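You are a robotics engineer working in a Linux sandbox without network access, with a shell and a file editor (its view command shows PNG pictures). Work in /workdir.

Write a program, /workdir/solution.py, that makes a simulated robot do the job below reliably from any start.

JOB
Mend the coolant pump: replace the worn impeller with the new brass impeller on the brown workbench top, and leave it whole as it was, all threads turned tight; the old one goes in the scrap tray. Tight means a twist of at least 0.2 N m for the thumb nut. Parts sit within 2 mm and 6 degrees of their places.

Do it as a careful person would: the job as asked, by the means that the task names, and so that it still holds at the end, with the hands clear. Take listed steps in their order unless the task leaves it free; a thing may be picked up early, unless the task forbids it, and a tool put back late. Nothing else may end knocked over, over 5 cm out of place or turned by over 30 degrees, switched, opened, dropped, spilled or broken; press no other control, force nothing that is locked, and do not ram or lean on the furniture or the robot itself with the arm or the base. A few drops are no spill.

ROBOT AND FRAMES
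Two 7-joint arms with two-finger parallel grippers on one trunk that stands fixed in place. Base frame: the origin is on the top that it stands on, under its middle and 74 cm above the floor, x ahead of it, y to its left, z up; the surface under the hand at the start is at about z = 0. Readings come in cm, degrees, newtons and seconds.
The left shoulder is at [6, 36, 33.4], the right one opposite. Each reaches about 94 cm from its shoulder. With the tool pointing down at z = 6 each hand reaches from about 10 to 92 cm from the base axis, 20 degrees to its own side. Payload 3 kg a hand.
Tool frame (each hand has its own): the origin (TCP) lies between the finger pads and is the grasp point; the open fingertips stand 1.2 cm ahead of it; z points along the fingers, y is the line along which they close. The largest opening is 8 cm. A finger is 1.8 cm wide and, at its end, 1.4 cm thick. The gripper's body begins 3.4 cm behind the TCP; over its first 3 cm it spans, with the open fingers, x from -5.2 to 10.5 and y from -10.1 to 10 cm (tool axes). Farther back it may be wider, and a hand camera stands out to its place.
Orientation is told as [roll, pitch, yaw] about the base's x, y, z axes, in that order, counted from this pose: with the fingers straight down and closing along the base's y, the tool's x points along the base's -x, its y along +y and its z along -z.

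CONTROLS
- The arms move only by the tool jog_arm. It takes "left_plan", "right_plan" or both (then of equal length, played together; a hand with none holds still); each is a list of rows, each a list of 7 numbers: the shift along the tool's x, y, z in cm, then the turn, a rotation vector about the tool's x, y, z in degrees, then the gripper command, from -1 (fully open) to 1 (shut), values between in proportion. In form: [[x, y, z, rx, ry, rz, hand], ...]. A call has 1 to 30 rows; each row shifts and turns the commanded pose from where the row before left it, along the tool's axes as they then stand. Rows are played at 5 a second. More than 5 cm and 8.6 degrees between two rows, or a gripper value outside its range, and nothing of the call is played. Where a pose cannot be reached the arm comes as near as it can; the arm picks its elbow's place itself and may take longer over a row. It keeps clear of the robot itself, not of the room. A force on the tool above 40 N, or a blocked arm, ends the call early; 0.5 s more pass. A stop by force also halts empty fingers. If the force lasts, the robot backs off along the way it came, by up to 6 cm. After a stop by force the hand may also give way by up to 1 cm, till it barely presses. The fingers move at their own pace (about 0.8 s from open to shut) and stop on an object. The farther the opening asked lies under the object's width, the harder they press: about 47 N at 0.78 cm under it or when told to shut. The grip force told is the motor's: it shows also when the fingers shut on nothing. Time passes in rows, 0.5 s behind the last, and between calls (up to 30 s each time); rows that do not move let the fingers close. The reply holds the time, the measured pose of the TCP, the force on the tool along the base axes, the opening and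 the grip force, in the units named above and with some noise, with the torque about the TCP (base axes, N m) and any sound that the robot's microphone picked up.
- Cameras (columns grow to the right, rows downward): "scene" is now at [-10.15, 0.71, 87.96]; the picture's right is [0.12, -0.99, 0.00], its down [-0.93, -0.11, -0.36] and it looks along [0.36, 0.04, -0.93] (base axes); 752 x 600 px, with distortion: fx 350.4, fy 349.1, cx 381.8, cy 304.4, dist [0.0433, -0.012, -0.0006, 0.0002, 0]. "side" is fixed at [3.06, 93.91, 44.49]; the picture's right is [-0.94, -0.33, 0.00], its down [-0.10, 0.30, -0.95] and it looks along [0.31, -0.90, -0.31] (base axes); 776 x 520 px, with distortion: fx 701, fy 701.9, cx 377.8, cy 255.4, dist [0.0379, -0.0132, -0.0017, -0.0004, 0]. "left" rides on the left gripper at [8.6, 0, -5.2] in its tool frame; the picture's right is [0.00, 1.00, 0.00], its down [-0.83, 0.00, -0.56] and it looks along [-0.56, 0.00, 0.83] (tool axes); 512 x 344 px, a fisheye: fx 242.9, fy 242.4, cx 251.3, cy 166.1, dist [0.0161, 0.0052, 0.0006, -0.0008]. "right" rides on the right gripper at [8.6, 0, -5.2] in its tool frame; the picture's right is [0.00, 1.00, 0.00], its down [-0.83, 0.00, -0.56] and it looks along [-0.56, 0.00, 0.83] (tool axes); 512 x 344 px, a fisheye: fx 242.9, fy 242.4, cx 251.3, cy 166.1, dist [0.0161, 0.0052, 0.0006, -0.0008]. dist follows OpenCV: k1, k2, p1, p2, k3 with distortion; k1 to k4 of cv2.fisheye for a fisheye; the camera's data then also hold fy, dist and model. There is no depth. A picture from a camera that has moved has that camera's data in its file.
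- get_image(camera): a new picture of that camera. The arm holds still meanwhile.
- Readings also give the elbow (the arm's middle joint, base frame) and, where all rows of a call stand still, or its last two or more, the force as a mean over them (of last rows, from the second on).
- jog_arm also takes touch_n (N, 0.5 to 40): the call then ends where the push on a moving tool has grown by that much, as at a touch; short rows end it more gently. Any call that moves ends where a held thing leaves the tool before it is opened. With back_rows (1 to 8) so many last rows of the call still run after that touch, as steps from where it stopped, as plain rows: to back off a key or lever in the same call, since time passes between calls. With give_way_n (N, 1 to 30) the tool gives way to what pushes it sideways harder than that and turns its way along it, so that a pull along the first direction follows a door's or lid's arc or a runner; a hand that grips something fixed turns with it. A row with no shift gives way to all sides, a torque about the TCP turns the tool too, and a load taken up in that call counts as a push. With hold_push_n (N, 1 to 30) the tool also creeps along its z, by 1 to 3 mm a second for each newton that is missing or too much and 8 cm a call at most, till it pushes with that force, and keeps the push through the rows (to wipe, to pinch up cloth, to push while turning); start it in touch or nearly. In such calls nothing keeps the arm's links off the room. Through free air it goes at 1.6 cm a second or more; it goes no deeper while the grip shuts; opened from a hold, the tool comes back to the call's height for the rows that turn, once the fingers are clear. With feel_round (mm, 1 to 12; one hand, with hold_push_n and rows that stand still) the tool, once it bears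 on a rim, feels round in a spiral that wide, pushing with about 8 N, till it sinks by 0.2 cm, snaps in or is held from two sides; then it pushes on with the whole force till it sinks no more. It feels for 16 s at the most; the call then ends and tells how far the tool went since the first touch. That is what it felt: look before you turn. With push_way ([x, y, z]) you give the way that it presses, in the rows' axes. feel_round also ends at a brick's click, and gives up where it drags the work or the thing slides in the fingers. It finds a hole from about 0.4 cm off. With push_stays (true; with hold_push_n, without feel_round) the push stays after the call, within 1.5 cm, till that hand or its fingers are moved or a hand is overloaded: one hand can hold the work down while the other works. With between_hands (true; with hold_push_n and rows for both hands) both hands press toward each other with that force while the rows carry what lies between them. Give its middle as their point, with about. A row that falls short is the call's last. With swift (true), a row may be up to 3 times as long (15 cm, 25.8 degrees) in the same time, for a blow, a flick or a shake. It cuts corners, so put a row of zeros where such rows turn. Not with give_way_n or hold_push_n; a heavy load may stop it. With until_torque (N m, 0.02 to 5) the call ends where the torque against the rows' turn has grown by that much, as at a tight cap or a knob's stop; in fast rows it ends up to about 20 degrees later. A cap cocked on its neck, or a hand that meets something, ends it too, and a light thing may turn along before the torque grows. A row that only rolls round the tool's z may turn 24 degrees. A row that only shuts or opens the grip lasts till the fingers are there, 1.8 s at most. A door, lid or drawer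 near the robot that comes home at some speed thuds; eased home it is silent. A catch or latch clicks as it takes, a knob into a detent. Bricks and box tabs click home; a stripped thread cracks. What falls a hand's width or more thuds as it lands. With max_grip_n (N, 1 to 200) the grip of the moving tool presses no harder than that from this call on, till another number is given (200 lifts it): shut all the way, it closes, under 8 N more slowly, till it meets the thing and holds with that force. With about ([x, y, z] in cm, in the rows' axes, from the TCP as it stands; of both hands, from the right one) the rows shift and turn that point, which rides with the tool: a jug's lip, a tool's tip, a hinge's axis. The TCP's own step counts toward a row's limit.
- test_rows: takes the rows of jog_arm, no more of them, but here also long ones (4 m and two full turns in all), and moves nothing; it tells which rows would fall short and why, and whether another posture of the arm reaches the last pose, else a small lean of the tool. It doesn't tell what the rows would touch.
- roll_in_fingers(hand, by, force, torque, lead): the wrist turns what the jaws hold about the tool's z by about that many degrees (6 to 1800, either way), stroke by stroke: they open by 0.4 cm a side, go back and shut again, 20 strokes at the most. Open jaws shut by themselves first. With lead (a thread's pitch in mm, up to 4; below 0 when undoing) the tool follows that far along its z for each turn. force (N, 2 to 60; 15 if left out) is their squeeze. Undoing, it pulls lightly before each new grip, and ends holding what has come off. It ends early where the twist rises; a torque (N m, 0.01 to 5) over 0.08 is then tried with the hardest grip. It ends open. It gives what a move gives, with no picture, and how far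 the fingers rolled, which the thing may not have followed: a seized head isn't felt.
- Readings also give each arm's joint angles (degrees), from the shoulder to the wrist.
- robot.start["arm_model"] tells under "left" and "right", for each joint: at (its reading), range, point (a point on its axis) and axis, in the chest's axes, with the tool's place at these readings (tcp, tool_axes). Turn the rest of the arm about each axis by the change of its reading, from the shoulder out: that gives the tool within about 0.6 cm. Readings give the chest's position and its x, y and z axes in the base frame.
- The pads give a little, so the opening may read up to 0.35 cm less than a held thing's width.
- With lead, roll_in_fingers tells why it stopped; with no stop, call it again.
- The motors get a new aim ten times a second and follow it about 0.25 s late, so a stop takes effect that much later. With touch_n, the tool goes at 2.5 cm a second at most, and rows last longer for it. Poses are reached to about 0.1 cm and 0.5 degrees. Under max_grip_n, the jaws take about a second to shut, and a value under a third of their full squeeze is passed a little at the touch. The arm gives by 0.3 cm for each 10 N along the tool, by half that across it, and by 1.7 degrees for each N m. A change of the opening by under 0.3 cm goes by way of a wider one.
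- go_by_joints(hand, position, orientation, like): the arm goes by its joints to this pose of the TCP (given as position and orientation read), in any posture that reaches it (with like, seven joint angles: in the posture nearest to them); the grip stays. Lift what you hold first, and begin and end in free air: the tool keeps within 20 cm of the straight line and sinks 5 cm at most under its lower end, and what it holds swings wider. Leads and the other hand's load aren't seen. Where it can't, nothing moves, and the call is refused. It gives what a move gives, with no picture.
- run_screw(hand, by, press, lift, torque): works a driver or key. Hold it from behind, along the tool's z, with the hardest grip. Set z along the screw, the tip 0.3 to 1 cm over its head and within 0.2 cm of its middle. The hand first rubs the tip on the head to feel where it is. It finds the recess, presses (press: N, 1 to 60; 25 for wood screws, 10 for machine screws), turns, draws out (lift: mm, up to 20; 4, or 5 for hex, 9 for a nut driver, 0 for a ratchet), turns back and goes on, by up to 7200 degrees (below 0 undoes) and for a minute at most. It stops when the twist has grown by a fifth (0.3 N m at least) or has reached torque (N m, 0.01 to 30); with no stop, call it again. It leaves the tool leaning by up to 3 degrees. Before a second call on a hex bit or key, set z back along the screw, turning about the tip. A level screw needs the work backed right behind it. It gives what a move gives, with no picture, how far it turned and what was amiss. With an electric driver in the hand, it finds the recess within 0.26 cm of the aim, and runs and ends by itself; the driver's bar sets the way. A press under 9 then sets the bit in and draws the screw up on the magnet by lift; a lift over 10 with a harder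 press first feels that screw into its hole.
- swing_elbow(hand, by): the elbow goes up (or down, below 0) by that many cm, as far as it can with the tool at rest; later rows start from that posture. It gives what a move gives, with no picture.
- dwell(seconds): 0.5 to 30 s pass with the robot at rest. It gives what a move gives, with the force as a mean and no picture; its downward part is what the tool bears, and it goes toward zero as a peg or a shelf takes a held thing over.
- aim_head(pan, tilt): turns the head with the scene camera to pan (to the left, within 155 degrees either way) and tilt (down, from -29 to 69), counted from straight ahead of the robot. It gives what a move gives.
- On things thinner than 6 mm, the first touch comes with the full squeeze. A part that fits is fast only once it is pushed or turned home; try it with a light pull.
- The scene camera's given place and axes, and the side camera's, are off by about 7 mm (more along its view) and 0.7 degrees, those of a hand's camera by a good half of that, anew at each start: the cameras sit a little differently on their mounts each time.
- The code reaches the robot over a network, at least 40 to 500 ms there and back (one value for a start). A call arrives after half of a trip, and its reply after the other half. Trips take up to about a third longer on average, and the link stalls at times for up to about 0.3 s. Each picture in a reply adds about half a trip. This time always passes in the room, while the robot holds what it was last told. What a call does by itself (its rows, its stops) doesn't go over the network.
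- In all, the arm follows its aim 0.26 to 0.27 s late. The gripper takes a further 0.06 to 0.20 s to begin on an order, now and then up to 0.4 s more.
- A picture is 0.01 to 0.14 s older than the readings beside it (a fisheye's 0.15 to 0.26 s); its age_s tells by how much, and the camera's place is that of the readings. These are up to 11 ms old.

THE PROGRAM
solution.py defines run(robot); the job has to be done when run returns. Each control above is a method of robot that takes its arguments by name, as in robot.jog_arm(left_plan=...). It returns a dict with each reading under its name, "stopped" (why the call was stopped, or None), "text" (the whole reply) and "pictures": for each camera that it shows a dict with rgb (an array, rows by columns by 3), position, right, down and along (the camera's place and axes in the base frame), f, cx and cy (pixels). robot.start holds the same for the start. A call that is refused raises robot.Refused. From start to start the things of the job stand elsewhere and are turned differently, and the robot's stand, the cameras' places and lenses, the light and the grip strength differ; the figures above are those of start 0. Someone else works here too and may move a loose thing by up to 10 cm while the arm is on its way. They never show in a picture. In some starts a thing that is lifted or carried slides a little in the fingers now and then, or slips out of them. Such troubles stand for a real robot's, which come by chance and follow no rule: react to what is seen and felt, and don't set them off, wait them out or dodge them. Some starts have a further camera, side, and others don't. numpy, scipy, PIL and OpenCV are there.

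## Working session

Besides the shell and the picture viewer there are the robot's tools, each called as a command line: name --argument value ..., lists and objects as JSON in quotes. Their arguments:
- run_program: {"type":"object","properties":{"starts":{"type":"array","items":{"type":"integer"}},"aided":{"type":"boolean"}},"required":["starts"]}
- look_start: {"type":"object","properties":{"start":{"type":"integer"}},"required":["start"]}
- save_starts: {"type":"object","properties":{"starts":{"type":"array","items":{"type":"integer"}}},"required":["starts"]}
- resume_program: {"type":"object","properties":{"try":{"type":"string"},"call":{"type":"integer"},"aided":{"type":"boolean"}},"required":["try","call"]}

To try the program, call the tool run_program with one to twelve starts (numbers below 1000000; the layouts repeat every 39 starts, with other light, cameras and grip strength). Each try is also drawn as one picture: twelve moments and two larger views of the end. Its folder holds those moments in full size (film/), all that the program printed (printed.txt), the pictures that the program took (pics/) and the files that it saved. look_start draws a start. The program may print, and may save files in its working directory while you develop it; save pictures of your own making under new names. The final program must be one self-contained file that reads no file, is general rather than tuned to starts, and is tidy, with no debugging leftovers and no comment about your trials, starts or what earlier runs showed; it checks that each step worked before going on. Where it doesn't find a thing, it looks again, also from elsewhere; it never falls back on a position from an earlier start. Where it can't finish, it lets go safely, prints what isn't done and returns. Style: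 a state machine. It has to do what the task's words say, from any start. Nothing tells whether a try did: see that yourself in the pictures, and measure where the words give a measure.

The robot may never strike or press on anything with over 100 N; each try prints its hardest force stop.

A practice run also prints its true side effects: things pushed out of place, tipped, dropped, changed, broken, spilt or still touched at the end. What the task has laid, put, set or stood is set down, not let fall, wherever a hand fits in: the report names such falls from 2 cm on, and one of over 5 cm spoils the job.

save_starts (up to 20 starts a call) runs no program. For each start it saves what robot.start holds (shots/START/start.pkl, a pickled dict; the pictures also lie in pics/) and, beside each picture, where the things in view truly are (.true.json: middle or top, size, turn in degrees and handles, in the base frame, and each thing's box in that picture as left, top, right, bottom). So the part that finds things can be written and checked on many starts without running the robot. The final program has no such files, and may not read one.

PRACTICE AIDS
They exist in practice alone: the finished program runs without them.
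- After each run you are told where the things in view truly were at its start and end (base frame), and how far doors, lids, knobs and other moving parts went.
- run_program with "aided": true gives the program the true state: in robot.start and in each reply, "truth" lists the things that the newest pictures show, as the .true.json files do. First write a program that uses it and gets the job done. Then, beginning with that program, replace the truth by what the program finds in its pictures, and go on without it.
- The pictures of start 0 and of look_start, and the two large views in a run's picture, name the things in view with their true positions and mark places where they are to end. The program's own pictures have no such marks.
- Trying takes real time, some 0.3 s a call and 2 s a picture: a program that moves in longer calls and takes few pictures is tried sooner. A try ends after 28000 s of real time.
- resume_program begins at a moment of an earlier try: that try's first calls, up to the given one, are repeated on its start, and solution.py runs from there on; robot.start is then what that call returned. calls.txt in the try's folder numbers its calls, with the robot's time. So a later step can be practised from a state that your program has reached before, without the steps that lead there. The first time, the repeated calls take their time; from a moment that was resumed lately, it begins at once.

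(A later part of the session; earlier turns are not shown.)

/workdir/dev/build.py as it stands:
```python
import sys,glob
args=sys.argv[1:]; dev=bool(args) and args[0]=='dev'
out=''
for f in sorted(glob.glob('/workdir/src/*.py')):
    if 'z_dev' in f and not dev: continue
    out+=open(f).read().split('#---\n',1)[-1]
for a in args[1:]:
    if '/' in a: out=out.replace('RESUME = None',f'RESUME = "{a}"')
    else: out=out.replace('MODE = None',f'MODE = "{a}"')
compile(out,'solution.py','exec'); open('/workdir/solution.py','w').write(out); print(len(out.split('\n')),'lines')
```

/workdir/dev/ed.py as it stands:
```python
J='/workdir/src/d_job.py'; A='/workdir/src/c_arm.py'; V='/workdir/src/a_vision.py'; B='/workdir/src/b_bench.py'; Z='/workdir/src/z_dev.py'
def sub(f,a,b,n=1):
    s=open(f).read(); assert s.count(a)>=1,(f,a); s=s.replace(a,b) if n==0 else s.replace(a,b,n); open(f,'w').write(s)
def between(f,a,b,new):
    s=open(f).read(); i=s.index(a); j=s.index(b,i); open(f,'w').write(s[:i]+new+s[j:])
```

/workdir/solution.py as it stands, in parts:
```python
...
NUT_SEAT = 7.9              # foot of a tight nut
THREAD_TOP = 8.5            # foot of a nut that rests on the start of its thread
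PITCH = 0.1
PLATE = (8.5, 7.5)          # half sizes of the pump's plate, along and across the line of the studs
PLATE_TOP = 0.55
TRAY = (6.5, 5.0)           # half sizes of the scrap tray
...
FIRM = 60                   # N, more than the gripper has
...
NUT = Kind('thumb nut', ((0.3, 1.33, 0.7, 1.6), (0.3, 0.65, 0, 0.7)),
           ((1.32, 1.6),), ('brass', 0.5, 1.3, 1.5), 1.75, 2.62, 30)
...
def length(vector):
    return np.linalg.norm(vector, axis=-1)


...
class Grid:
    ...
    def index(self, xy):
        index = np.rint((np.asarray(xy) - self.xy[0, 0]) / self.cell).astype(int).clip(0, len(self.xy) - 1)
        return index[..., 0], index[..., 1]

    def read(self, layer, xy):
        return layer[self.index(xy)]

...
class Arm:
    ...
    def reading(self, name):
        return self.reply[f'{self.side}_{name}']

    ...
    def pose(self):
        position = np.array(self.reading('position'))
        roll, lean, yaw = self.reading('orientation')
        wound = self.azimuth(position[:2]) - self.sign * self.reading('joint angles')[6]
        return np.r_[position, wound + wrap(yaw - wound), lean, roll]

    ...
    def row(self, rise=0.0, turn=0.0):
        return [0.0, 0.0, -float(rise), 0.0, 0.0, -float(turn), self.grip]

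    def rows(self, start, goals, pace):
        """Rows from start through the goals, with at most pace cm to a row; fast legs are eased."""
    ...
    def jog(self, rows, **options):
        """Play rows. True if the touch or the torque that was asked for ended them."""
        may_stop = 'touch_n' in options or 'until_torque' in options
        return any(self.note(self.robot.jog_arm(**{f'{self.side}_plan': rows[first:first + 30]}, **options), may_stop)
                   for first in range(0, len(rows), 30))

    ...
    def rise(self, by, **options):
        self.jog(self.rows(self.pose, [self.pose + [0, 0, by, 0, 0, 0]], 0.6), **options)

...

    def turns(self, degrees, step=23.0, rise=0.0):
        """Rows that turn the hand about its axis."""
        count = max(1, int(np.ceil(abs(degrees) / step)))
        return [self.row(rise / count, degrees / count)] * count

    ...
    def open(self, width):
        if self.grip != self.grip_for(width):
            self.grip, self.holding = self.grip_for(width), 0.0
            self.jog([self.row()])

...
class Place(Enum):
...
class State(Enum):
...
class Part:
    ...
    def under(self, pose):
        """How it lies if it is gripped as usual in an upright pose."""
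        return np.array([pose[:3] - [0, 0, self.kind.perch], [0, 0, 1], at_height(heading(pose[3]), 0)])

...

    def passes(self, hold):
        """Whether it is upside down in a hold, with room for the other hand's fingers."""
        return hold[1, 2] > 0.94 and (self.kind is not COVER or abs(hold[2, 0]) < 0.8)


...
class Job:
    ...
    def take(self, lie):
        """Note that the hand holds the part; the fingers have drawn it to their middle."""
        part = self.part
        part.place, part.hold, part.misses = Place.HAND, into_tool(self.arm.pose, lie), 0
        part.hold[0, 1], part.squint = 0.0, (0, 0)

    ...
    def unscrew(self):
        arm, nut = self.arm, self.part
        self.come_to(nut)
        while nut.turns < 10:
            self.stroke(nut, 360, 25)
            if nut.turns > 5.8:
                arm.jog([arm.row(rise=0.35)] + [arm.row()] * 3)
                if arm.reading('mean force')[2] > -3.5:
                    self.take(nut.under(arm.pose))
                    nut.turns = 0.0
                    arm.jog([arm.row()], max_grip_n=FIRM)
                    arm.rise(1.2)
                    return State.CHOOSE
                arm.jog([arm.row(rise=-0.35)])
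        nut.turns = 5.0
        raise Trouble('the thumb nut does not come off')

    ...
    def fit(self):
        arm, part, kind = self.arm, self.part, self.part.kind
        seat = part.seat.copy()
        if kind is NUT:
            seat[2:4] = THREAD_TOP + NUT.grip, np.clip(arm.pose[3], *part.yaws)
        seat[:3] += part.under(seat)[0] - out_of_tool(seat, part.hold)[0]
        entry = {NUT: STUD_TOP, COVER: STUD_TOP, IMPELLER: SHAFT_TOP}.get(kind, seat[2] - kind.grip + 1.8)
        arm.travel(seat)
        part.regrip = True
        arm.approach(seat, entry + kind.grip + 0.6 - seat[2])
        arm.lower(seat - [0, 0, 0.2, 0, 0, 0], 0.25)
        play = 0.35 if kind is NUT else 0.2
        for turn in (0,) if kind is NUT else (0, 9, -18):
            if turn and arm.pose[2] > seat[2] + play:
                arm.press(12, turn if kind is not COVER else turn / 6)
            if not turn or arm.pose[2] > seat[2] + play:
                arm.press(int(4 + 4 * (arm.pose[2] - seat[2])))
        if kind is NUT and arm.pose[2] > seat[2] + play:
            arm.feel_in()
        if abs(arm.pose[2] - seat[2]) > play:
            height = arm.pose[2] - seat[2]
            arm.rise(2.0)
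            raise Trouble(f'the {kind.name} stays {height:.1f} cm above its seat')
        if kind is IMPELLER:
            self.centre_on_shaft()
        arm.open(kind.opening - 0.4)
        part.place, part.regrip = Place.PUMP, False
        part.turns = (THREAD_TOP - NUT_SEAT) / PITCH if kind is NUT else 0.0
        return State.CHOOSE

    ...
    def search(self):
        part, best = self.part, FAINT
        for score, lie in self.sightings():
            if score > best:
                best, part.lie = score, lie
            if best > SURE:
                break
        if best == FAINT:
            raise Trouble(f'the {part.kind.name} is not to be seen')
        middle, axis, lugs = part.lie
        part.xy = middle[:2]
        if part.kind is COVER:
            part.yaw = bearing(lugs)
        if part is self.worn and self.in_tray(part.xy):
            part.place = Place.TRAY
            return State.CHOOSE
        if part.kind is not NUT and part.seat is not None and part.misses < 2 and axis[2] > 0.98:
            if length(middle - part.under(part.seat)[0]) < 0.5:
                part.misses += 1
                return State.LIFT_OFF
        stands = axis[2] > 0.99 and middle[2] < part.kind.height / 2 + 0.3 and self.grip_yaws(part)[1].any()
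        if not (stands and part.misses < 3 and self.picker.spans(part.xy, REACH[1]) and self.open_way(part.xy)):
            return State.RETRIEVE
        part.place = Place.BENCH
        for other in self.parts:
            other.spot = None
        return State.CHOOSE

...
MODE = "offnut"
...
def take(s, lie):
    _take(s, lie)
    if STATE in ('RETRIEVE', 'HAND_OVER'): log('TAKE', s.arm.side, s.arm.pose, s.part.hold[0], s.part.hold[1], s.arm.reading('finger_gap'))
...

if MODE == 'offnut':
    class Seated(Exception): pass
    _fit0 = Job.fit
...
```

```bash
cd /workdir/dev; cat > e1.py <<'EOF'
from ed import *
s=open(Z).read(); open(Z,'w').write(s[:s.index("\nif MODE == 'offnut':")])
sub(A,'''"""Play rows. True if the touch or the torque that was asked for ended them."""
        may_stop = 'touch_n' in options or 'until_torque' in options''','''"""Play rows. True if what they were to feel for ended them."""
        may_stop = bool(options.keys() & {'touch_n', 'until_torque', 'feel_round'})''')
sub(A,"    def turns(self, degrees",'''    def is_fast(self):
        """Pull lightly; True if what is held does not come along."""
        self.jog([self.row(rise=0.35)] + [self.row()] * 3)
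        fast = self.reading('mean force')[2] < -3.5
        if fast:
            self.jog([self.row(rise=-0.35)])
        return fast

    def turns(self, degrees''')
between(J,"            if nut.turns > 5.8:","        nut.turns = 5.0",'''            if nut.turns > LOOSE - 0.2 and not arm.is_fast():
                self.take(nut.under(arm.pose))
                nut.turns = 0.0
                arm.jog([arm.row()], max_grip_n=FIRM)
                arm.rise(1.2)
                return State.CHOOSE
''')
sub(J,"        while nut.turns < 10:","        while nut.turns < LOOSE + 4:")
sub(J,"        nut.turns = 5.0\n","        nut.turns = LOOSE - 1\n")
sub(V,"PITCH = 0.1\n","PITCH = 0.1\nLOOSE = (THREAD_TOP - NUT_SEAT) / PITCH     # turns from there to tight\n")
sub(J,"        part.turns = (THREAD_TOP - NUT_SEAT) / PITCH if kind is NUT else 0.0\n","        part.turns = LOOSE if kind is NUT else 0.0\n")
sub(J,'''        if abs(arm.pose[2] - seat[2]) > play:
            height = arm.pose[2] - seat[2]
''','''        height = arm.pose[2] - seat[2]
        if abs(height) > play and not (kind is NUT and arm.is_fast()):
''')
between(J,"        if part.kind is not NUT and part.seat is not None and part.misses < 2","        stands = axis[2]",'''        if part.seat is not None and part.misses < 2 and part.lies_in_seat():
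            part.misses += 1
            if part.kind is not NUT:
                return State.LIFT_OFF
            part.place, part.turns = Place.PUMP, LOOSE
            return State.CHOOSE
''')
sub(J,"    def passes(self, hold):",'''    def lies_in_seat(self):
        """Whether it has fallen back into its place on the pump, or a nut onto the start of its thread."""
        middle, axis, _ = self.lie
        above = THREAD_TOP - NUT_SEAT if self.kind is NUT else 0.0
        return axis[2] > 0.98 and length(middle - self.under(self.seat)[0] - [0, 0, above]) < 0.5

    def passes(self, hold):''')
EOF
PYTHONPATH=.:$PYTHONPATH python e1.py; cd ..; python dev/build.py dev; python -m pyflakes solution.py 2>&1 | head
```

```text
1946 lines
python3.13: No module named pyflakes
```

run_program --starts '[59,65,66,67,53,2,9,29,36,38,15,17]' --aided true

```text
start 59: the program ran to its end; ended at 1070 s after 529 calls; force stops 0; side effects: none; picture: runs/038_start59/film.png
truly, at the start (base frame, cm): brass impeller middle [24.1, 2.1, 0.9], turned -92.0 degrees; stage chamber middle [27.5, -15.0, 3.5], turned -90.0 degrees; stage chamber middle [27.5, -15.0, 5.6], turned -90.0 degrees; suction cover middle [27.5, -15.0, 7.9], turned -90.0 degrees; thumb nut middle [27.5, -9.8, 8.7], turned -90.0 degrees; thumb nut middle [27.5, -20.2, 8.7], turned -90.0 degrees; scrap top [36.4, -34.8, 0.4], turned -76.0 degrees; pump leaflet middle [61.2, -9.7, 13.3], turned -86.0 degrees; scrap tray middle [36.4, -34.8, 1.5], turned -76.0 degrees; electric motor middle [64.5, -49.8, 5.6], turned -110.0 degrees
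truly, at the end (base frame, cm): brass impeller middle [27.5, -15.0, 3.1], turned 150.0 degrees; stage chamber middle [27.5, -15.0, 3.5], turned -90.0 degrees; stage chamber middle [27.5, -15.0, 5.6], turned -90.0 degrees; suction cover middle [27.5, -15.0, 7.9], turned -91.0 degrees; thumb nut middle [27.5, -9.8, 8.7], turned -16.0 degrees; thumb nut middle [27.5, -20.2, 8.7], turned -63.0 degrees; worn impeller middle [35.5, -32.7, 1.3], turned -64.0 degrees; scrap top [36.4, -34.8, 0.4], turned -76.0 degrees
pick: the fingers shut to 0.01 cm instead of 1.86 cm
fit: the part has left the fingers
The pump is mended, and the worn impeller lies in the scrap tray.

start 65: the program ran to its end; ended at 929 s after 437 calls; force stops 0; side effects: none; picture: runs/038_start65/film.png
truly, at the start (base frame, cm): brass impeller middle [14.8, 4.4, 0.9], turned 141.0 degrees; stage chamber middle [27.5, -15.0, 3.5], turned -90.0 degrees; stage chamber middle [27.5, -15.0, 5.6], turned -90.0 degrees; suction cover middle [27.5, -15.0, 7.9], turned -90.0 degrees; thumb nut middle [27.5, -9.8, 8.7], turned -90.0 degrees; thumb nut middle [27.5, -20.2, 8.7], turned -90.0 degrees; scrap top [31.2, -41.3, 0.4], turned -121.0 degrees; pump leaflet middle [62.4, -15.5, 13.3], turned -102.0 degrees; scrap tray middle [31.2, -41.3, 1.5], turned -121.0 degrees; electric motor middle [64.5, -49.8, 5.6], turned -110.0 degrees
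truly, at the end (base frame, cm): brass impeller middle [27.5, -15.0, 3.1], turned 150.0 degrees; stage chamber middle [27.5, -15.0, 3.5], turned -90.0 degrees; stage chamber middle [27.5, -15.0, 5.6], turned -91.0 degrees; suction cover middle [27.5, -15.0, 7.9], turned -90.0 degrees; thumb nut middle [27.5, -9.8, 8.7], turned 2.0 degrees; thumb nut middle [27.5, -20.2, 8.6], turned -71.0 degrees; worn impeller middle [31.4, -38.7, 1.3], turned 173.0 degrees; scrap top [31.1, -41.2, 0.4], turned -121.0 degrees
The pump is mended, and the worn impeller lies in the scrap tray.

start 66: the program ran to its end; ended at 999 s after 471 calls; force stops 0; side effects: none; picture: runs/038_start66/film.png
truly, at the start (base frame, cm): brass impeller middle [16.2, -6.1, 0.9], turned 128.0 degrees; stage chamber middle [30.1, -19.4, 3.5], turned -45.0 degrees; stage chamber middle [30.1, -19.4, 5.6], turned -45.0 degrees; suction cover middle [30.1, -19.4, 7.9], turned -45.0 degrees; thumb nut middle [26.4, -15.8, 8.7], turned -45.0 degrees; thumb nut middle [33.7, -23.1, 8.7], turned -45.0 degrees; scrap top [54.6, -39.8, 0.4], turned -71.0 degrees; pump leaflet middle [44.0, 0.6, 13.3], turned -34.0 degrees; scrap tray middle [54.6, -39.8, 1.5], turned -71.0 degrees; electric motor middle [80.8, -17.9, 5.6], turned -65.0 degrees
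truly, at the end (base frame, cm): brass impeller middle [30.0, -19.4, 3.1], turned -107.0 degrees; stage chamber middle [30.1, -19.5, 3.5], turned -44.0 degrees; stage chamber middle [30.0, -19.4, 5.7], turned -35.0 degrees; suction cover middle [30.1, -19.4, 7.9], turned -45.0 degrees; thumb nut middle [26.4, -15.8, 8.7], turned -134.0 degrees; thumb nut middle [33.7, -23.1, 8.6], turned -42.0 degrees; worn impeller middle [55.1, -39.4, 1.3], turned 1.0 degrees; scrap top [54.5, -39.8, 0.4], turned -71.0 degrees; pump leaflet middle [44.0, 0.6, 13.3], turned -34.0 degrees
The pump is mended, and the worn impeller lies in the scrap tray.

start 67: the program ran to its end; ended at 968 s after 431 calls; force stops 0; side effects: none; picture: runs/038_start67/film.png
truly, at the start (base frame, cm): brass impeller middle [16.7, -4.7, 0.9], turned 6.0 degrees; stage chamber middle [27.5, -15.0, 3.5], turned -90.0 degrees; stage chamber middle [27.5, -15.0, 5.6], turned -90.0 degrees; suction cover middle [27.5, -15.0, 7.9], turned -90.0 degrees; thumb nut middle [27.5, -9.8, 8.7], turned -90.0 degrees; thumb nut middle [27.5, -20.2, 8.7], turned -90.0 degrees; scrap top [24.7, -33.9, 0.4], turned -88.0 degrees; pump leaflet middle [60.4, -12.3, 13.3], turned -105.0 degrees; scrap tray middle [24.7, -33.9, 1.5], turned -88.0 degrees; electric motor middle [64.5, -49.8, 5.6], turned -110.0 degrees
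truly, at the end (base frame, cm): brass impeller middle [27.5, -15.0, 3.1], turned 30.0 degrees; stage chamber middle [27.5, -15.0, 3.4], turned -90.0 degrees; stage chamber middle [27.5, -15.0, 5.6], turned -90.0 degrees; suction cover middle [27.5, -15.0, 7.9], turned -91.0 degrees; thumb nut middle [27.5, -9.8, 8.7], turned 10.0 degrees; thumb nut middle [27.5, -20.2, 8.7], turned -120.0 degrees; worn impeller middle [24.3, -34.3, 1.3], turned -139.0 degrees; scrap top [24.7, -34.0, 0.4], turned -88.0 degrees
The pump is mended, and the worn impeller lies in the scrap tray.

start 53: the program ran to its end; ended at 974 s after 503 calls; force stops 0; side effects: none; picture: runs/038_start53/film.png
truly, at the start (base frame, cm): brass impeller middle [27.2, 5.2, 0.9], turned 146.0 degrees; stage chamber middle [27.5, -15.0, 3.5], turned -90.0 degrees; stage chamber middle [27.5, -15.0, 5.6], turned -90.0 degrees; suction cover middle [27.5, -15.0, 7.9], turned -90.0 degrees; thumb nut middle [27.5, -9.8, 8.7], turned -90.0 degrees; thumb nut middle [27.5, -20.2, 8.7], turned -90.0 degrees; scrap top [29.8, -38.6, 0.4], turned -88.0 degrees; pump leaflet middle [55.5, -3.1, 13.3], turned -103.0 degrees; scrap tray middle [29.8, -38.6, 1.5], turned -88.0 degrees; electric motor middle [64.5, -49.8, 5.6], turned -110.0 degrees; duct tape middle [67.0, -71.0, 2.4], turned -90.0 degrees
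truly, at the end (base frame, cm): brass impeller middle [27.5, -15.0, 3.1], turned 30.0 degrees; stage chamber middle [27.5, -15.0, 3.5], turned -90.0 degrees; stage chamber middle [27.5, -15.0, 5.6], turned -90.0 degrees; suction cover middle [27.5, -15.0, 7.9], turned 89.0 degrees; thumb nut middle [27.5, -9.8, 8.7], turned 32.0 degrees; thumb nut middle [27.5, -20.2, 8.7], turned -132.0 degrees; worn impeller middle [28.6, -36.1, 1.3], turned -67.0 degrees; scrap top [29.8, -38.6, 0.4], turned -88.0 degrees
park: the part has left the fingers
The pump is mended, and the worn impeller lies in the scrap tray.

start 2: the program ran to its end; ended at 890 s after 439 calls; force stops 0; side effects: none; picture: runs/038_start2/film.png
truly, at the start (base frame, cm): brass impeller middle [15.5, 7.5, 0.9], turned 161.0 degrees; stage chamber middle [22.5, -10.0, 3.5], turned -90.0 degrees; stage chamber middle [22.5, -10.0, 5.6], turned -90.0 degrees; suction cover middle [22.5, -10.0, 7.9], turned -90.0 degrees; thumb nut middle [22.5, -4.8, 8.7], turned -90.0 degrees; thumb nut middle [22.5, -15.2, 8.7], turned -90.0 degrees; scrap top [33.4, -30.1, 0.4], turned -55.0 degrees; pump leaflet middle [57.9, -13.3, 13.3], turned -94.0 degrees; electric motor middle [59.5, -44.8, 5.6], turned -110.0 degrees; scrap tray middle [33.4, -30.1, 1.5], turned -55.0 degrees; duct tape middle [62.0, -66.0, 2.4], turned -90.0 degrees
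truly, at the end (base frame, cm): brass impeller middle [22.5, -10.0, 3.1], turned 150.0 degrees; stage chamber middle [22.5, -10.0, 3.5], turned -91.0 degrees; stage chamber middle [22.5, -10.0, 5.6], turned -90.0 degrees; suction cover middle [22.6, -10.0, 7.9], turned -90.0 degrees; thumb nut middle [22.5, -4.8, 8.7], turned -56.0 degrees; thumb nut middle [22.5, -15.2, 8.7], turned -71.0 degrees; worn impeller middle [33.6, -30.4, 1.3], turned -63.0 degrees; scrap top [33.4, -30.1, 0.4], turned -55.0 degrees
The pump is mended, and the worn impeller lies in the scrap tray.

start 9: the program ran to its end; ended at 1163 s after 540 calls; force stops 0; side effects: none; picture: runs/038_start9/film.png
truly, at the start (base frame, cm): brass impeller middle [9.4, -8.1, 0.9], turned 28.0 degrees; stage chamber middle [30.0, -19.5, 3.5], turned -45.0 degrees; stage chamber middle [30.0, -19.5, 5.6], turned -45.0 degrees; suction cover middle [30.0, -19.5, 7.9], turned -45.0 degrees; thumb nut middle [26.4, -15.8, 8.7], turned -45.0 degrees; thumb nut middle [33.7, -23.1, 8.7], turned -45.0 degrees; scrap top [41.1, -35.6, 0.4], turned -14.0 degrees; pump leaflet middle [43.4, 0.2, 13.3], turned -35.0 degrees; electric motor middle [80.8, -17.9, 5.6], turned -65.0 degrees; scrap tray middle [41.1, -35.6, 1.5], turned -14.0 degrees
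truly, at the end (base frame, cm): brass impeller middle [30.0, -19.4, 3.1], turned -165.0 degrees; stage chamber middle [30.0, -19.4, 3.5], turned -45.0 degrees; stage chamber middle [30.1, -19.5, 5.6], turned -45.0 degrees; suction cover middle [30.0, -19.4, 7.9], turned -46.0 degrees; thumb nut middle [26.4, -15.8, 8.7], turned 9.0 degrees; thumb nut middle [33.7, -23.1, 8.6], turned -6.0 degrees; worn impeller middle [41.0, -35.4, 1.3], turned 66.0 degrees; scrap top [41.1, -35.6, 0.4], turned -14.0 degrees; pump leaflet middle [43.4, 0.2, 13.3], turned -35.0 degrees
fit: the part has left the fingers
pick: the thumb nut is not where it was
The pump is mended, and the worn impeller lies in the scrap tray.

start 29: the program ran to its end; ended at 1236 s after 599 calls; force stops 0; side effects: none; picture: runs/038_start29/film.png
truly, at the start (base frame, cm): brass impeller middle [16.0, -8.8, 0.9], turned 82.0 degrees; stage chamber middle [22.5, -25.0, 3.5], turned -90.0 degrees; stage chamber middle [22.5, -25.0, 5.6], turned -90.0 degrees; suction cover middle [22.5, -25.0, 7.9], turned -90.0 degrees; thumb nut middle [22.5, -19.8, 8.7], turned -90.0 degrees; thumb nut middle [22.5, -30.2, 8.7], turned -90.0 degrees; scrap top [33.2, -56.2, 0.4], turned -79.0 degrees; pump leaflet middle [55.1, -20.5, 13.3], turned -91.0 degrees; scrap tray middle [33.2, -56.2, 1.5], turned -79.0 degrees; electric motor middle [59.5, -59.8, 5.6], turned -110.0 degrees
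truly, at the end (base frame, cm): brass impeller middle [22.5, -25.0, 3.1], turned 30.0 degrees; stage chamber middle [22.5, -25.0, 3.4], turned -91.0 degrees; stage chamber middle [22.5, -25.0, 5.6], turned -90.0 degrees; suction cover middle [22.5, -25.0, 7.9], turned -91.0 degrees; thumb nut middle [22.5, -19.8, 8.7], turned -140.0 degrees; thumb nut middle [22.5, -30.2, 8.7], turned -174.0 degrees; worn impeller middle [33.1, -56.5, 1.3], turned 28.0 degrees; scrap top [33.2, -56.2, 0.4], turned -79.0 degrees
park: the part has left the fingers
fit: the part has left the fingers
The pump is mended, and the worn impeller lies in the scrap tray.

start 36: the program ran to its end; ended at 893 s after 573 calls; force stops 16, the hardest at 40 N; side effects: none; picture: runs/038_start36/film.png
truly, at the start (base frame, cm): brass impeller middle [32.2, -7.2, 0.9], turned 23.0 degrees; stage chamber middle [22.5, -20.0, 3.5], turned -90.0 degrees; stage chamber middle [22.5, -20.0, 5.6], turned -90.0 degrees; suction cover middle [22.5, -20.0, 7.9], turned -90.0 degrees; thumb nut middle [22.5, -14.8, 8.7], turned -90.0 degrees; thumb nut middle [22.5, -25.2, 8.7], turned -90.0 degrees; scrap top [34.1, -40.7, 0.4], turned -84.0 degrees; pump leaflet middle [57.9, -12.2, 13.3], turned -83.0 degrees; scrap tray middle [34.1, -40.7, 1.5], turned -84.0 degrees
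truly, at the end (base frame, cm): brass impeller middle [32.2, -7.2, 0.9], turned 23.0 degrees; stage chamber middle [22.5, -20.0, 3.5], turned -90.0 degrees; stage chamber middle [22.5, -20.0, 5.7], turned -90.0 degrees; suction cover middle [22.5, -20.0, 7.9], turned -90.0 degrees; thumb nut middle [55.1, -48.2, 1.4], turned 112.0 degrees; thumb nut middle [22.5, -25.2, 8.7], turned -90.0 degrees; scrap top [34.1, -40.7, 0.4], turned -84.0 degrees; electric motor middle [59.5, -54.8, 5.6], turned -110.0 degrees; duct tape middle [62.0, -76.0, 2.4], turned -90.0 degrees
park: the part has left the fingers
search: the thumb nut is not to be seen
search: stopped in row 3 (right hand): the force on the tool passed its limit at 40 N (the readings are from after the stop); the commanded pose is now the measured one
search: the thumb nut is not to be seen
search: the thumb nut is not to be seen
search: stopped in row 3 (right hand): the force on the tool passed its limit at 40 N (the readings are from after the stop); the commanded pose is now the measured one
Not done: the thumb nut is not on the pump; the worn impeller is not in the scrap tray; the thumb nuts are not known to be tight.

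start 38: the program ran to its end; ended at 2246 s after 2091 calls; force stops 0; side effects: none; picture: runs/038_start38/film.png
truly, at the start (base frame, cm): brass impeller middle [18.4, -10.9, 0.9], turned -101.0 degrees; stage chamber middle [30.0, -19.5, 3.5], turned -45.0 degrees; stage chamber middle [30.0, -19.5, 5.6], turned -45.0 degrees; suction cover middle [30.0, -19.5, 7.9], turned -45.0 degrees; thumb nut middle [26.4, -15.8, 8.7], turned -45.0 degrees; thumb nut middle [33.7, -23.1, 8.7], turned -45.0 degrees; scrap top [56.4, -35.2, 0.4], turned -76.0 degrees; pump leaflet middle [42.6, 0.0, 13.3], turned -31.0 degrees; electric motor middle [80.8, -17.9, 5.6], turned -65.0 degrees; scrap tray middle [56.4, -35.2, 1.5], turned -76.0 degrees
truly, at the end (base frame, cm): brass impeller middle [30.0, -19.5, 3.1], turned -168.0 degrees; stage chamber middle [30.0, -19.5, 3.5], turned -44.0 degrees; stage chamber middle [30.0, -19.5, 5.7], turned 14.0 degrees; suction cover middle [30.0, -19.5, 7.9], turned -45.0 degrees; thumb nut middle [4.3, 10.0, 1.3], turned 1.0 degrees; thumb nut middle [33.7, -23.1, 8.8], turned -12.0 degrees; worn impeller middle [14.0, -6.0, 0.9], turned -145.0 degrees; scrap top [56.4, -35.2, 0.4], turned -76.0 degrees; water pump pliers middle [23.4, 44.4, 0.8], turned -53.0 degrees; pump leaflet middle [42.6, 0.0, 13.3], turned -31.0 degrees
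fit: the part has left the fingers
retrieve: the fingers shut to 1.6 cm instead of 2.66 cm
retrieve: the fingers shut to 0.0 cm instead of 2.66 cm
stand_up: there is no room on the bench
stand_up: there is no room on the bench
stand_up: there is no room on the bench
stand_up: there is no room on the bench
stand_up: there is no room on the bench
Not done: the thumb nut is not on the pump; the worn impeller is not in the scrap tray; the thumb nuts are not known to be tight.

start 15: the program ran to its end; ended at 617 s after 323 calls; force stops 0; side effects: none; picture: runs/038_start15/film.png
truly, at the start (base frame, cm): brass impeller middle [19.3, -8.9, 0.9], turned 148.0 degrees; stage chamber middle [30.0, -19.5, 3.5], turned -45.0 degrees; stage chamber middle [30.0, -19.5, 5.6], turned -45.0 degrees; suction cover middle [30.0, -19.5, 7.9], turned -45.0 degrees; thumb nut middle [26.4, -15.8, 8.7], turned -45.0 degrees; thumb nut middle [33.7, -23.1, 8.7], turned -45.0 degrees; scrap top [57.4, -35.1, 0.4], turned -17.0 degrees; pump leaflet middle [41.8, -0.1, 13.3], turned -29.0 degrees; electric motor middle [80.8, -17.9, 5.6], turned -65.0 degrees; scrap tray middle [57.4, -35.1, 1.5], turned -17.0 degrees
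truly, at the end (base frame, cm): brass impeller middle [19.3, -8.9, 0.9], turned 148.0 degrees; stage chamber middle [30.0, -19.5, 3.5], turned -45.0 degrees; stage chamber middle [30.0, -19.5, 5.7], turned -45.0 degrees; suction cover middle [30.1, -19.5, 7.9], turned -45.0 degrees; thumb nut middle [2.0, 5.6, 1.1], turned 43.0 degrees; thumb nut middle [33.7, -23.1, 8.7], turned -45.0 degrees; scrap top [57.4, -35.1, 0.4], turned -17.0 degrees
park: the part has left the fingers
retrieve: the thumb nut lies where no hand can grip it
retrieve: the thumb nut lies where no hand can grip it
retrieve: the thumb nut lies where no hand can grip it
retrieve: the thumb nut lies where no hand can grip it
retrieve: the thumb nut lies where no hand can grip it
Not done: the thumb nut is not on the pump; the worn impeller is not in the scrap tray; the thumb nuts are not known to be tight.

start 17: the program ran to its end; ended at 1255 s after 565 calls; force stops 0; side effects: none; picture: runs/038_start17/film.png
truly, at the start (base frame, cm): brass impeller middle [13.3, -1.9, 0.9], turned 54.0 degrees; stage chamber middle [27.5, -15.0, 3.5], turned -90.0 degrees; stage chamber middle [27.5, -15.0, 5.6], turned -90.0 degrees; suction cover middle [27.5, -15.0, 7.9], turned -90.0 degrees; thumb nut middle [27.5, -9.8, 8.7], turned -90.0 degrees; thumb nut middle [27.5, -20.2, 8.7], turned -90.0 degrees; scrap top [36.8, -37.3, 0.4], turned -116.0 degrees; pump leaflet middle [62.0, -9.0, 13.3], turned -90.0 degrees; electric motor middle [64.5, -49.8, 5.6], turned -110.0 degrees; scrap tray middle [36.8, -37.3, 1.5], turned -116.0 degrees
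truly, at the end (base frame, cm): brass impeller middle [27.5, -15.0, 3.1], turned 150.0 degrees; stage chamber middle [27.5, -15.0, 3.5], turned -90.0 degrees; stage chamber middle [27.5, -15.0, 5.6], turned -90.0 degrees; suction cover middle [27.5, -15.0, 7.9], turned -91.0 degrees; thumb nut middle [27.5, -9.8, 8.7], turned 39.0 degrees; thumb nut middle [27.5, -20.2, 8.7], turned -169.0 degrees; worn impeller middle [36.8, -34.6, 1.3], turned -63.0 degrees; scrap top [36.8, -37.4, 0.4], turned -116.0 degrees
park: the part has left the fingers
pick: the fingers shut to 0.0 cm instead of 5.73 cm
The pump is mended, and the worn impeller lies in the scrap tray.
```

```bash
cd /workdir; f=runs/038_start36/log.txt; n=$(grep -n "PRINT park" $f | head -1 | cut -d: -f1); sed -n "$((n-8)),$((n+3))p" $f | cut -c1-220; echo; n=$(grep -n "stops so far: 1," $f | head -1 | cut -d: -f1); sed -n "$((n-14)),$((n+25))p" $f | cut -c1-220; grep "SIGHT\|^==" $f | awk '$3>0.45 || $1=="=="' | cut -c1-200
```

```text
  61 t124.4 jog_13  [22.58, -14.7, 10.45] [0.0, 0.1, 30.7] F [2.3, -1.6, -0.4] Tz 0.02 gap 2.61 22.1 el [13, 19, 60] J [63, 20, 9]  
  62 t125.8 jog_4  [22.55, -14.71, 10.73] [0.0, 0.1, 30.5] F [2.0, -1.53, -0.85] Tz 0.01 gap 2.61 21.4 el [13, 19, 60] J [63, 19, 9]  
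  63 t127.1 jog_1 max_g=60 [22.54, -14.69, 10.8] [-0.2, 0.1, 30.4] F [2.82, -2.53, -1.8] Tz 0.0 gap 2.57 37.3 el [13, 19, 60] J [63, 19, 9]  
  64 t128.1 jog_2  [22.53, -14.71, 11.88] [0.0, 0.1, 30.1] F [0.7, -0.1, -0.8] Tz 0.02 gap 2.57 37.1 el [13, 20, 61] J [62, 18, 9]  
== PARK thumb nut call 64 t 128.1 cpu 1
  65 test 4 None
  66 t130.8 jog_11  [39.6, -18.87, 13.56] [0.1, 0.2, -12.6] F [-0.3, 0.8, -0.3] Tz -0.03 gap 0.0 27.9 el [21, 18, 56] J [47, 31, 12] STOP stopped in row 10 (left hand): the held  heard: thud
  67 t131.8 jog_1  [39.63, -18.85, 13.55] [0.1, 0.3, -12.6] F [-0.01, -0.01, -0.44] Tz -0.02 gap 2.1 0.2 el [21, 18, 56] J [47, 31, 12]  
PRINT park: the part has left the fingers
== SEARCH thumb nut call 67 t 131.8 cpu 1
  68 test 7 None
  69 t138.5 jog_30  [31.15, -17.0, 30.0] [0.1, 0.5, -169.5] F [-0.5, -0.3, 0.4] Tz 0.01 gap 2.1 0.0 el [14, 26, 63] J [32, 10, 35]  

  104 test 6 None
  105 t217.3 jog_27  [60.17, -78.0, 29.88] [-0.1, 0.3, -87.7] F [0.5, 0.7, -1.0] Tz -0.02 gap 7.98 0.1 el [31, -40, 54] J [7, 42, -62]  
  106 t218.1 jog_1  [60.17, -77.99, 29.88] [-0.1, 0.3, -87.7] F [-0.01, -0.18, 0.15] Tz 0.0 gap 7.98 0.1 el [31, -40, 54] J [7, 42, -62]  
  107 image right
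  108 test 3 None
  109 t221.7 jog_14  [60.26, -77.96, 30.01] [-0.3, 0.1, -7.8] F [0.1, 0.7, 0.2] Tz -0.02 gap 7.98 0.1 el [29, -42, 56] J [0, 35, -48]  
  110 t222.4 jog_1  [60.26, -77.96, 30.01] [-0.3, 0.1, -7.9] F [-0.06, -0.02, 0.38] Tz 0.01 gap 7.98 0.1 el [29, -42, 56] J [0, 35, -48]  
  111 image right
  112 test 4 None
  113 t226.2 jog_15  [60.26, -78.02, 30.08] [-0.4, -0.1, 72.2] F [-0.3, -0.8, 0.2] Tz -0.02 gap 7.98 0.1 el [27, -44, 58] J [-9, 30, -37]  
  114 t227.0 jog_1  [60.26, -78.02, 30.07] [-0.4, -0.1, 72.2] F [-0.15, 0.25, -0.22] Tz 0.01 gap 7.98 0.2 el [27, -44, 58] J [-9, 30, -37]  
  115 image right
SIGHT 115 0.22 [ 59.07 -77.56   1.33] 80 lug 1 true ([55.1, -48.2, 1.4], 90, 112.0, 'err', np.float64(29.63))
  116 test 8 None
  117 t231.1 jog_30  [65.05, -64.44, 31.56] [-0.9, -0.5, 74.2] F [-0.8, -0.8, 1.2] Tz 0.02 gap 7.98 0.1 el [25, -40, 60] J [3, 22, -34] STOP stopped in row 7 (right hand): the force stops so far: 1, the hardest at 40 N
  118 test 7 None
  119 t232.2 jog_30  [65.06, -63.15, 31.72] [-0.9, -0.8, 72.9] F [-1.0, 0.1, 1.4] Tz -0.05 gap 7.98 0.0 el [24, -39, 60] J [4, 21, -33] STOP stopped in row 3 (right hand): the force stops so far: 2, the hardest at 40 N
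  120 test 7 None
  121 t233.5 jog_30  [65.17, -60.27, 32.03] [-1.4, -1.8, 71.9] F [-1.5, -1.6, -0.1] Tz 0.0 gap 7.98 0.0 el [23, -39, 61] J [6, 18, -32] STOP stopped in row 4 (right hand): the force stops so far: 3, the hardest at 40 N
  122 test 7 None
  123 t234.6 jog_30  [65.22, -58.64, 32.27] [-1.8, -2.1, 71.2] F [-1.6, 0.5, 0.2] Tz -0.01 gap 7.98 0.0 el [22, -38, 62] J [7, 17, -32] STOP stopped in row 3 (right hand): the force stops so far: 4, the hardest at 40 N
  124 test 6 None
  125 t235.7 jog_29  [65.28, -56.92, 32.4] [-2.2, -2.3, 70.7] F [0.6, 0.1, -0.1] Tz 0.0 gap 7.98 0.1 el [22, -38, 62] J [9, 15, -32] STOP stopped in row 3 (right hand): the force stops so far: 5, the hardest at 40 N
  126 test 6 None
  127 t236.9 jog_29  [65.29, -53.69, 32.78] [-2.3, -3.1, 70.2] F [-0.2, -0.1, 0.5] Tz 0.03 gap 7.98 0.1 el [21, -38, 63] J [11, 13, -30] STOP stopped in row 3 (right hand): the force stops so far: 6, the hardest at 40 N
PRINT search: the thumb nut is not to be seen
== SEARCH thumb nut call 127 t 236.9 cpu 27
  128 test 6 None
  129 t238.2 jog_28  [65.37, -50.36, 33.06] [-2.7, -3.3, 70.7] F [-4.4, 0.5, 1.1] Tz 0.0 gap 7.98 0.0 el [19, -37, 63] J [13, 10, -29] STOP stopped in row 3 (right hand): the force stops so far: 7, the hardest at 40 N
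  130 test 6 None
  131 t239.4 jog_27  [65.33, -47.11, 33.23] [-2.5, -3.6, 71.0] F [-1.1, -0.1, 0.1] Tz 0.01 gap 7.98 0.0 el [19, -37, 63] J [15, 9, -28] STOP stopped in row 3 (right hand): the force stops so far: 8, the hardest at 40 N
PRINT search: stopped in row 3 (right hand): the force on the tool passed its limit at 40 N (the readings are from after the stop); the commanded pose is now the measured one
== SEARCH thumb nut call 131 t 239.4 cpu 27
  132 test 6 None
  133 t245.1 jog_25  [23.4, 5.17, 41.87] [0.1, 0.1, 97.2] F [1.1, 0.7, 0.3] Tz 0.01 gap 7.98 0.0 el [2, -38, 66] J [52, -21, 13]  stops so far: 8, the hardest at 40 N
  134 t247.1 go_b0  [56.25, -22.32, 44.98] [0.2, -0.1, 15.2] F [0.1, -0.4, -0.2] Tz -0.03 gap 7.98 0.1 el [10, -35, 66] J [17, -8, -1]  stops so far: 8, the hardest at 40 N
  135 t250.2 go_b0  [47.87, -66.8, 44.97] [-0.2, 0.0, -36.5] F [-0.5, -0.2, -0.8] Tz 0.01 gap 7.98 0.0 el [9, -38, 66] J [-34, -8, -2]  stops so far: 8, the hardest at 40 N
  136 t252.5 go_b0  [7.61, -87.89, 44.99] [0.3, 0.0, -88.2] F [0.1, 0.1, -1.3] Tz -0.01 gap 7.98 0.0 el [6, -40, 66] J [-83, -8, -5]  stops so far: 8, the hardest at 40 N
  137 t255.5 go_b0  [-33.8, -69.44, 44.99] [0.2, 0.1, -140.1] F [-0.5, 0.2, -0.1] Tz 0.0 gap 7.98 0.0 el [3, -38, 66] J [-134, -8, -6]  stops so far: 8, the hardest at 40 N
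  138 t258.5 go_b0  [19.99, -15.7, 45.01] [0.1, 0.1, -75.0] F [-0.1, -0.6, 0.3] Tz -0.01 gap 2.1 0.1 el [7, 31, 65] J [69, -5, 6]  stops so far: 8, the hardest at 40 N
== SURVEY None call 0 t 0 cpu 0
== MEASURE None call 7 t 10.3 cpu 0
== MAP None call 24 t 30.6 cpu 1
== UNSCREW thumb nut call 38 t 49.7 cpu 1
== PARK thumb nut call 64 t 128.1 cpu 1
== SEARCH thumb nut call 67 t 131.8 cpu 1
SIGHT 103 0.53 [ 60.24 -77.98   1.5 ] 130 lug -180 true ([55.1, -48.2, 1.4], 90, 112.0, 'err', np.float64(30.22))
== SEARCH thumb nut call 127 t 236.9 cpu 27
== SEARCH thumb nut call 131 t 239.4 cpu 27
SIGHT 150 0.47 [ 55.42 -48.65   1.02] 50 lug 0 true ([55.1, -48.2, 1.4], 90, 112.0, 'err', np.float64(0.68))
SIGHT 150 0.47 [ 55.44 -48.33   1.45] 130 lug 180 true ([55.1, -48.2, 1.4], 90, 112.0, 'err', np.float64(0.37))
SIGHT 216 0.68 [32.8  -9.4   4.08] 150 lug 180 true ([22.5, -25.2, 8.7], 0, -90.0, 'err', np.float64(19.42))
SIGHT 265 0.46 [ 20.32 -25.75   8.83] 40 lug 0 true ([22.5, -25.2, 8.7], 0, -90.0, 'err', np.float64(2.25))
SIGHT 340 0.51 [ 27.65 -18.16   3.33] 50 lug 0 true ([22.5, -25.2, 8.7], 0, -90.0, 'err', np.float64(10.24))
SIGHT 452 0.51 [ 20.53 -23.93  10.59] 0 lug 0 true ([22.5, -25.2, 8.7], 0, -90.0, 'err', np.float64(3.01))
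SIGHT 452 0.7 [ 24.53 -26.61   6.5 ] 0 lug 0 true ([22.5, -25.2, 8.7], 0, -90.0, 'err', np.float64(3.31))
SIGHT 452 0.69 [ 24.77 -26.66   6.33] 0 lug 0 true ([22.5, -25.2, 8.7], 0, -90.0, 'err', np.float64(3.59))
SIGHT 452 0.52 [ 28.04 -28.88   3.  ] 0 lug 0 true ([22.5, -25.2, 8.7], 0, -90.0, 'err', np.float64(8.76))
== SEARCH thumb nut call 490 t 754.5 cpu 134
SIGHT 544 0.54 [ 60.3  -77.78   1.5 ] 130 lug -180 true ([55.1, -48.2, 1.4], 90, 112.0, 'err', np.float64(30.03))
== SEARCH thumb nut call 568 t 890.3 cpu 162
== SEARCH thumb nut call 572 t 892.5 cpu 162
== GIVE_UP thumb nut call 572 t 892.5 cpu 162
```

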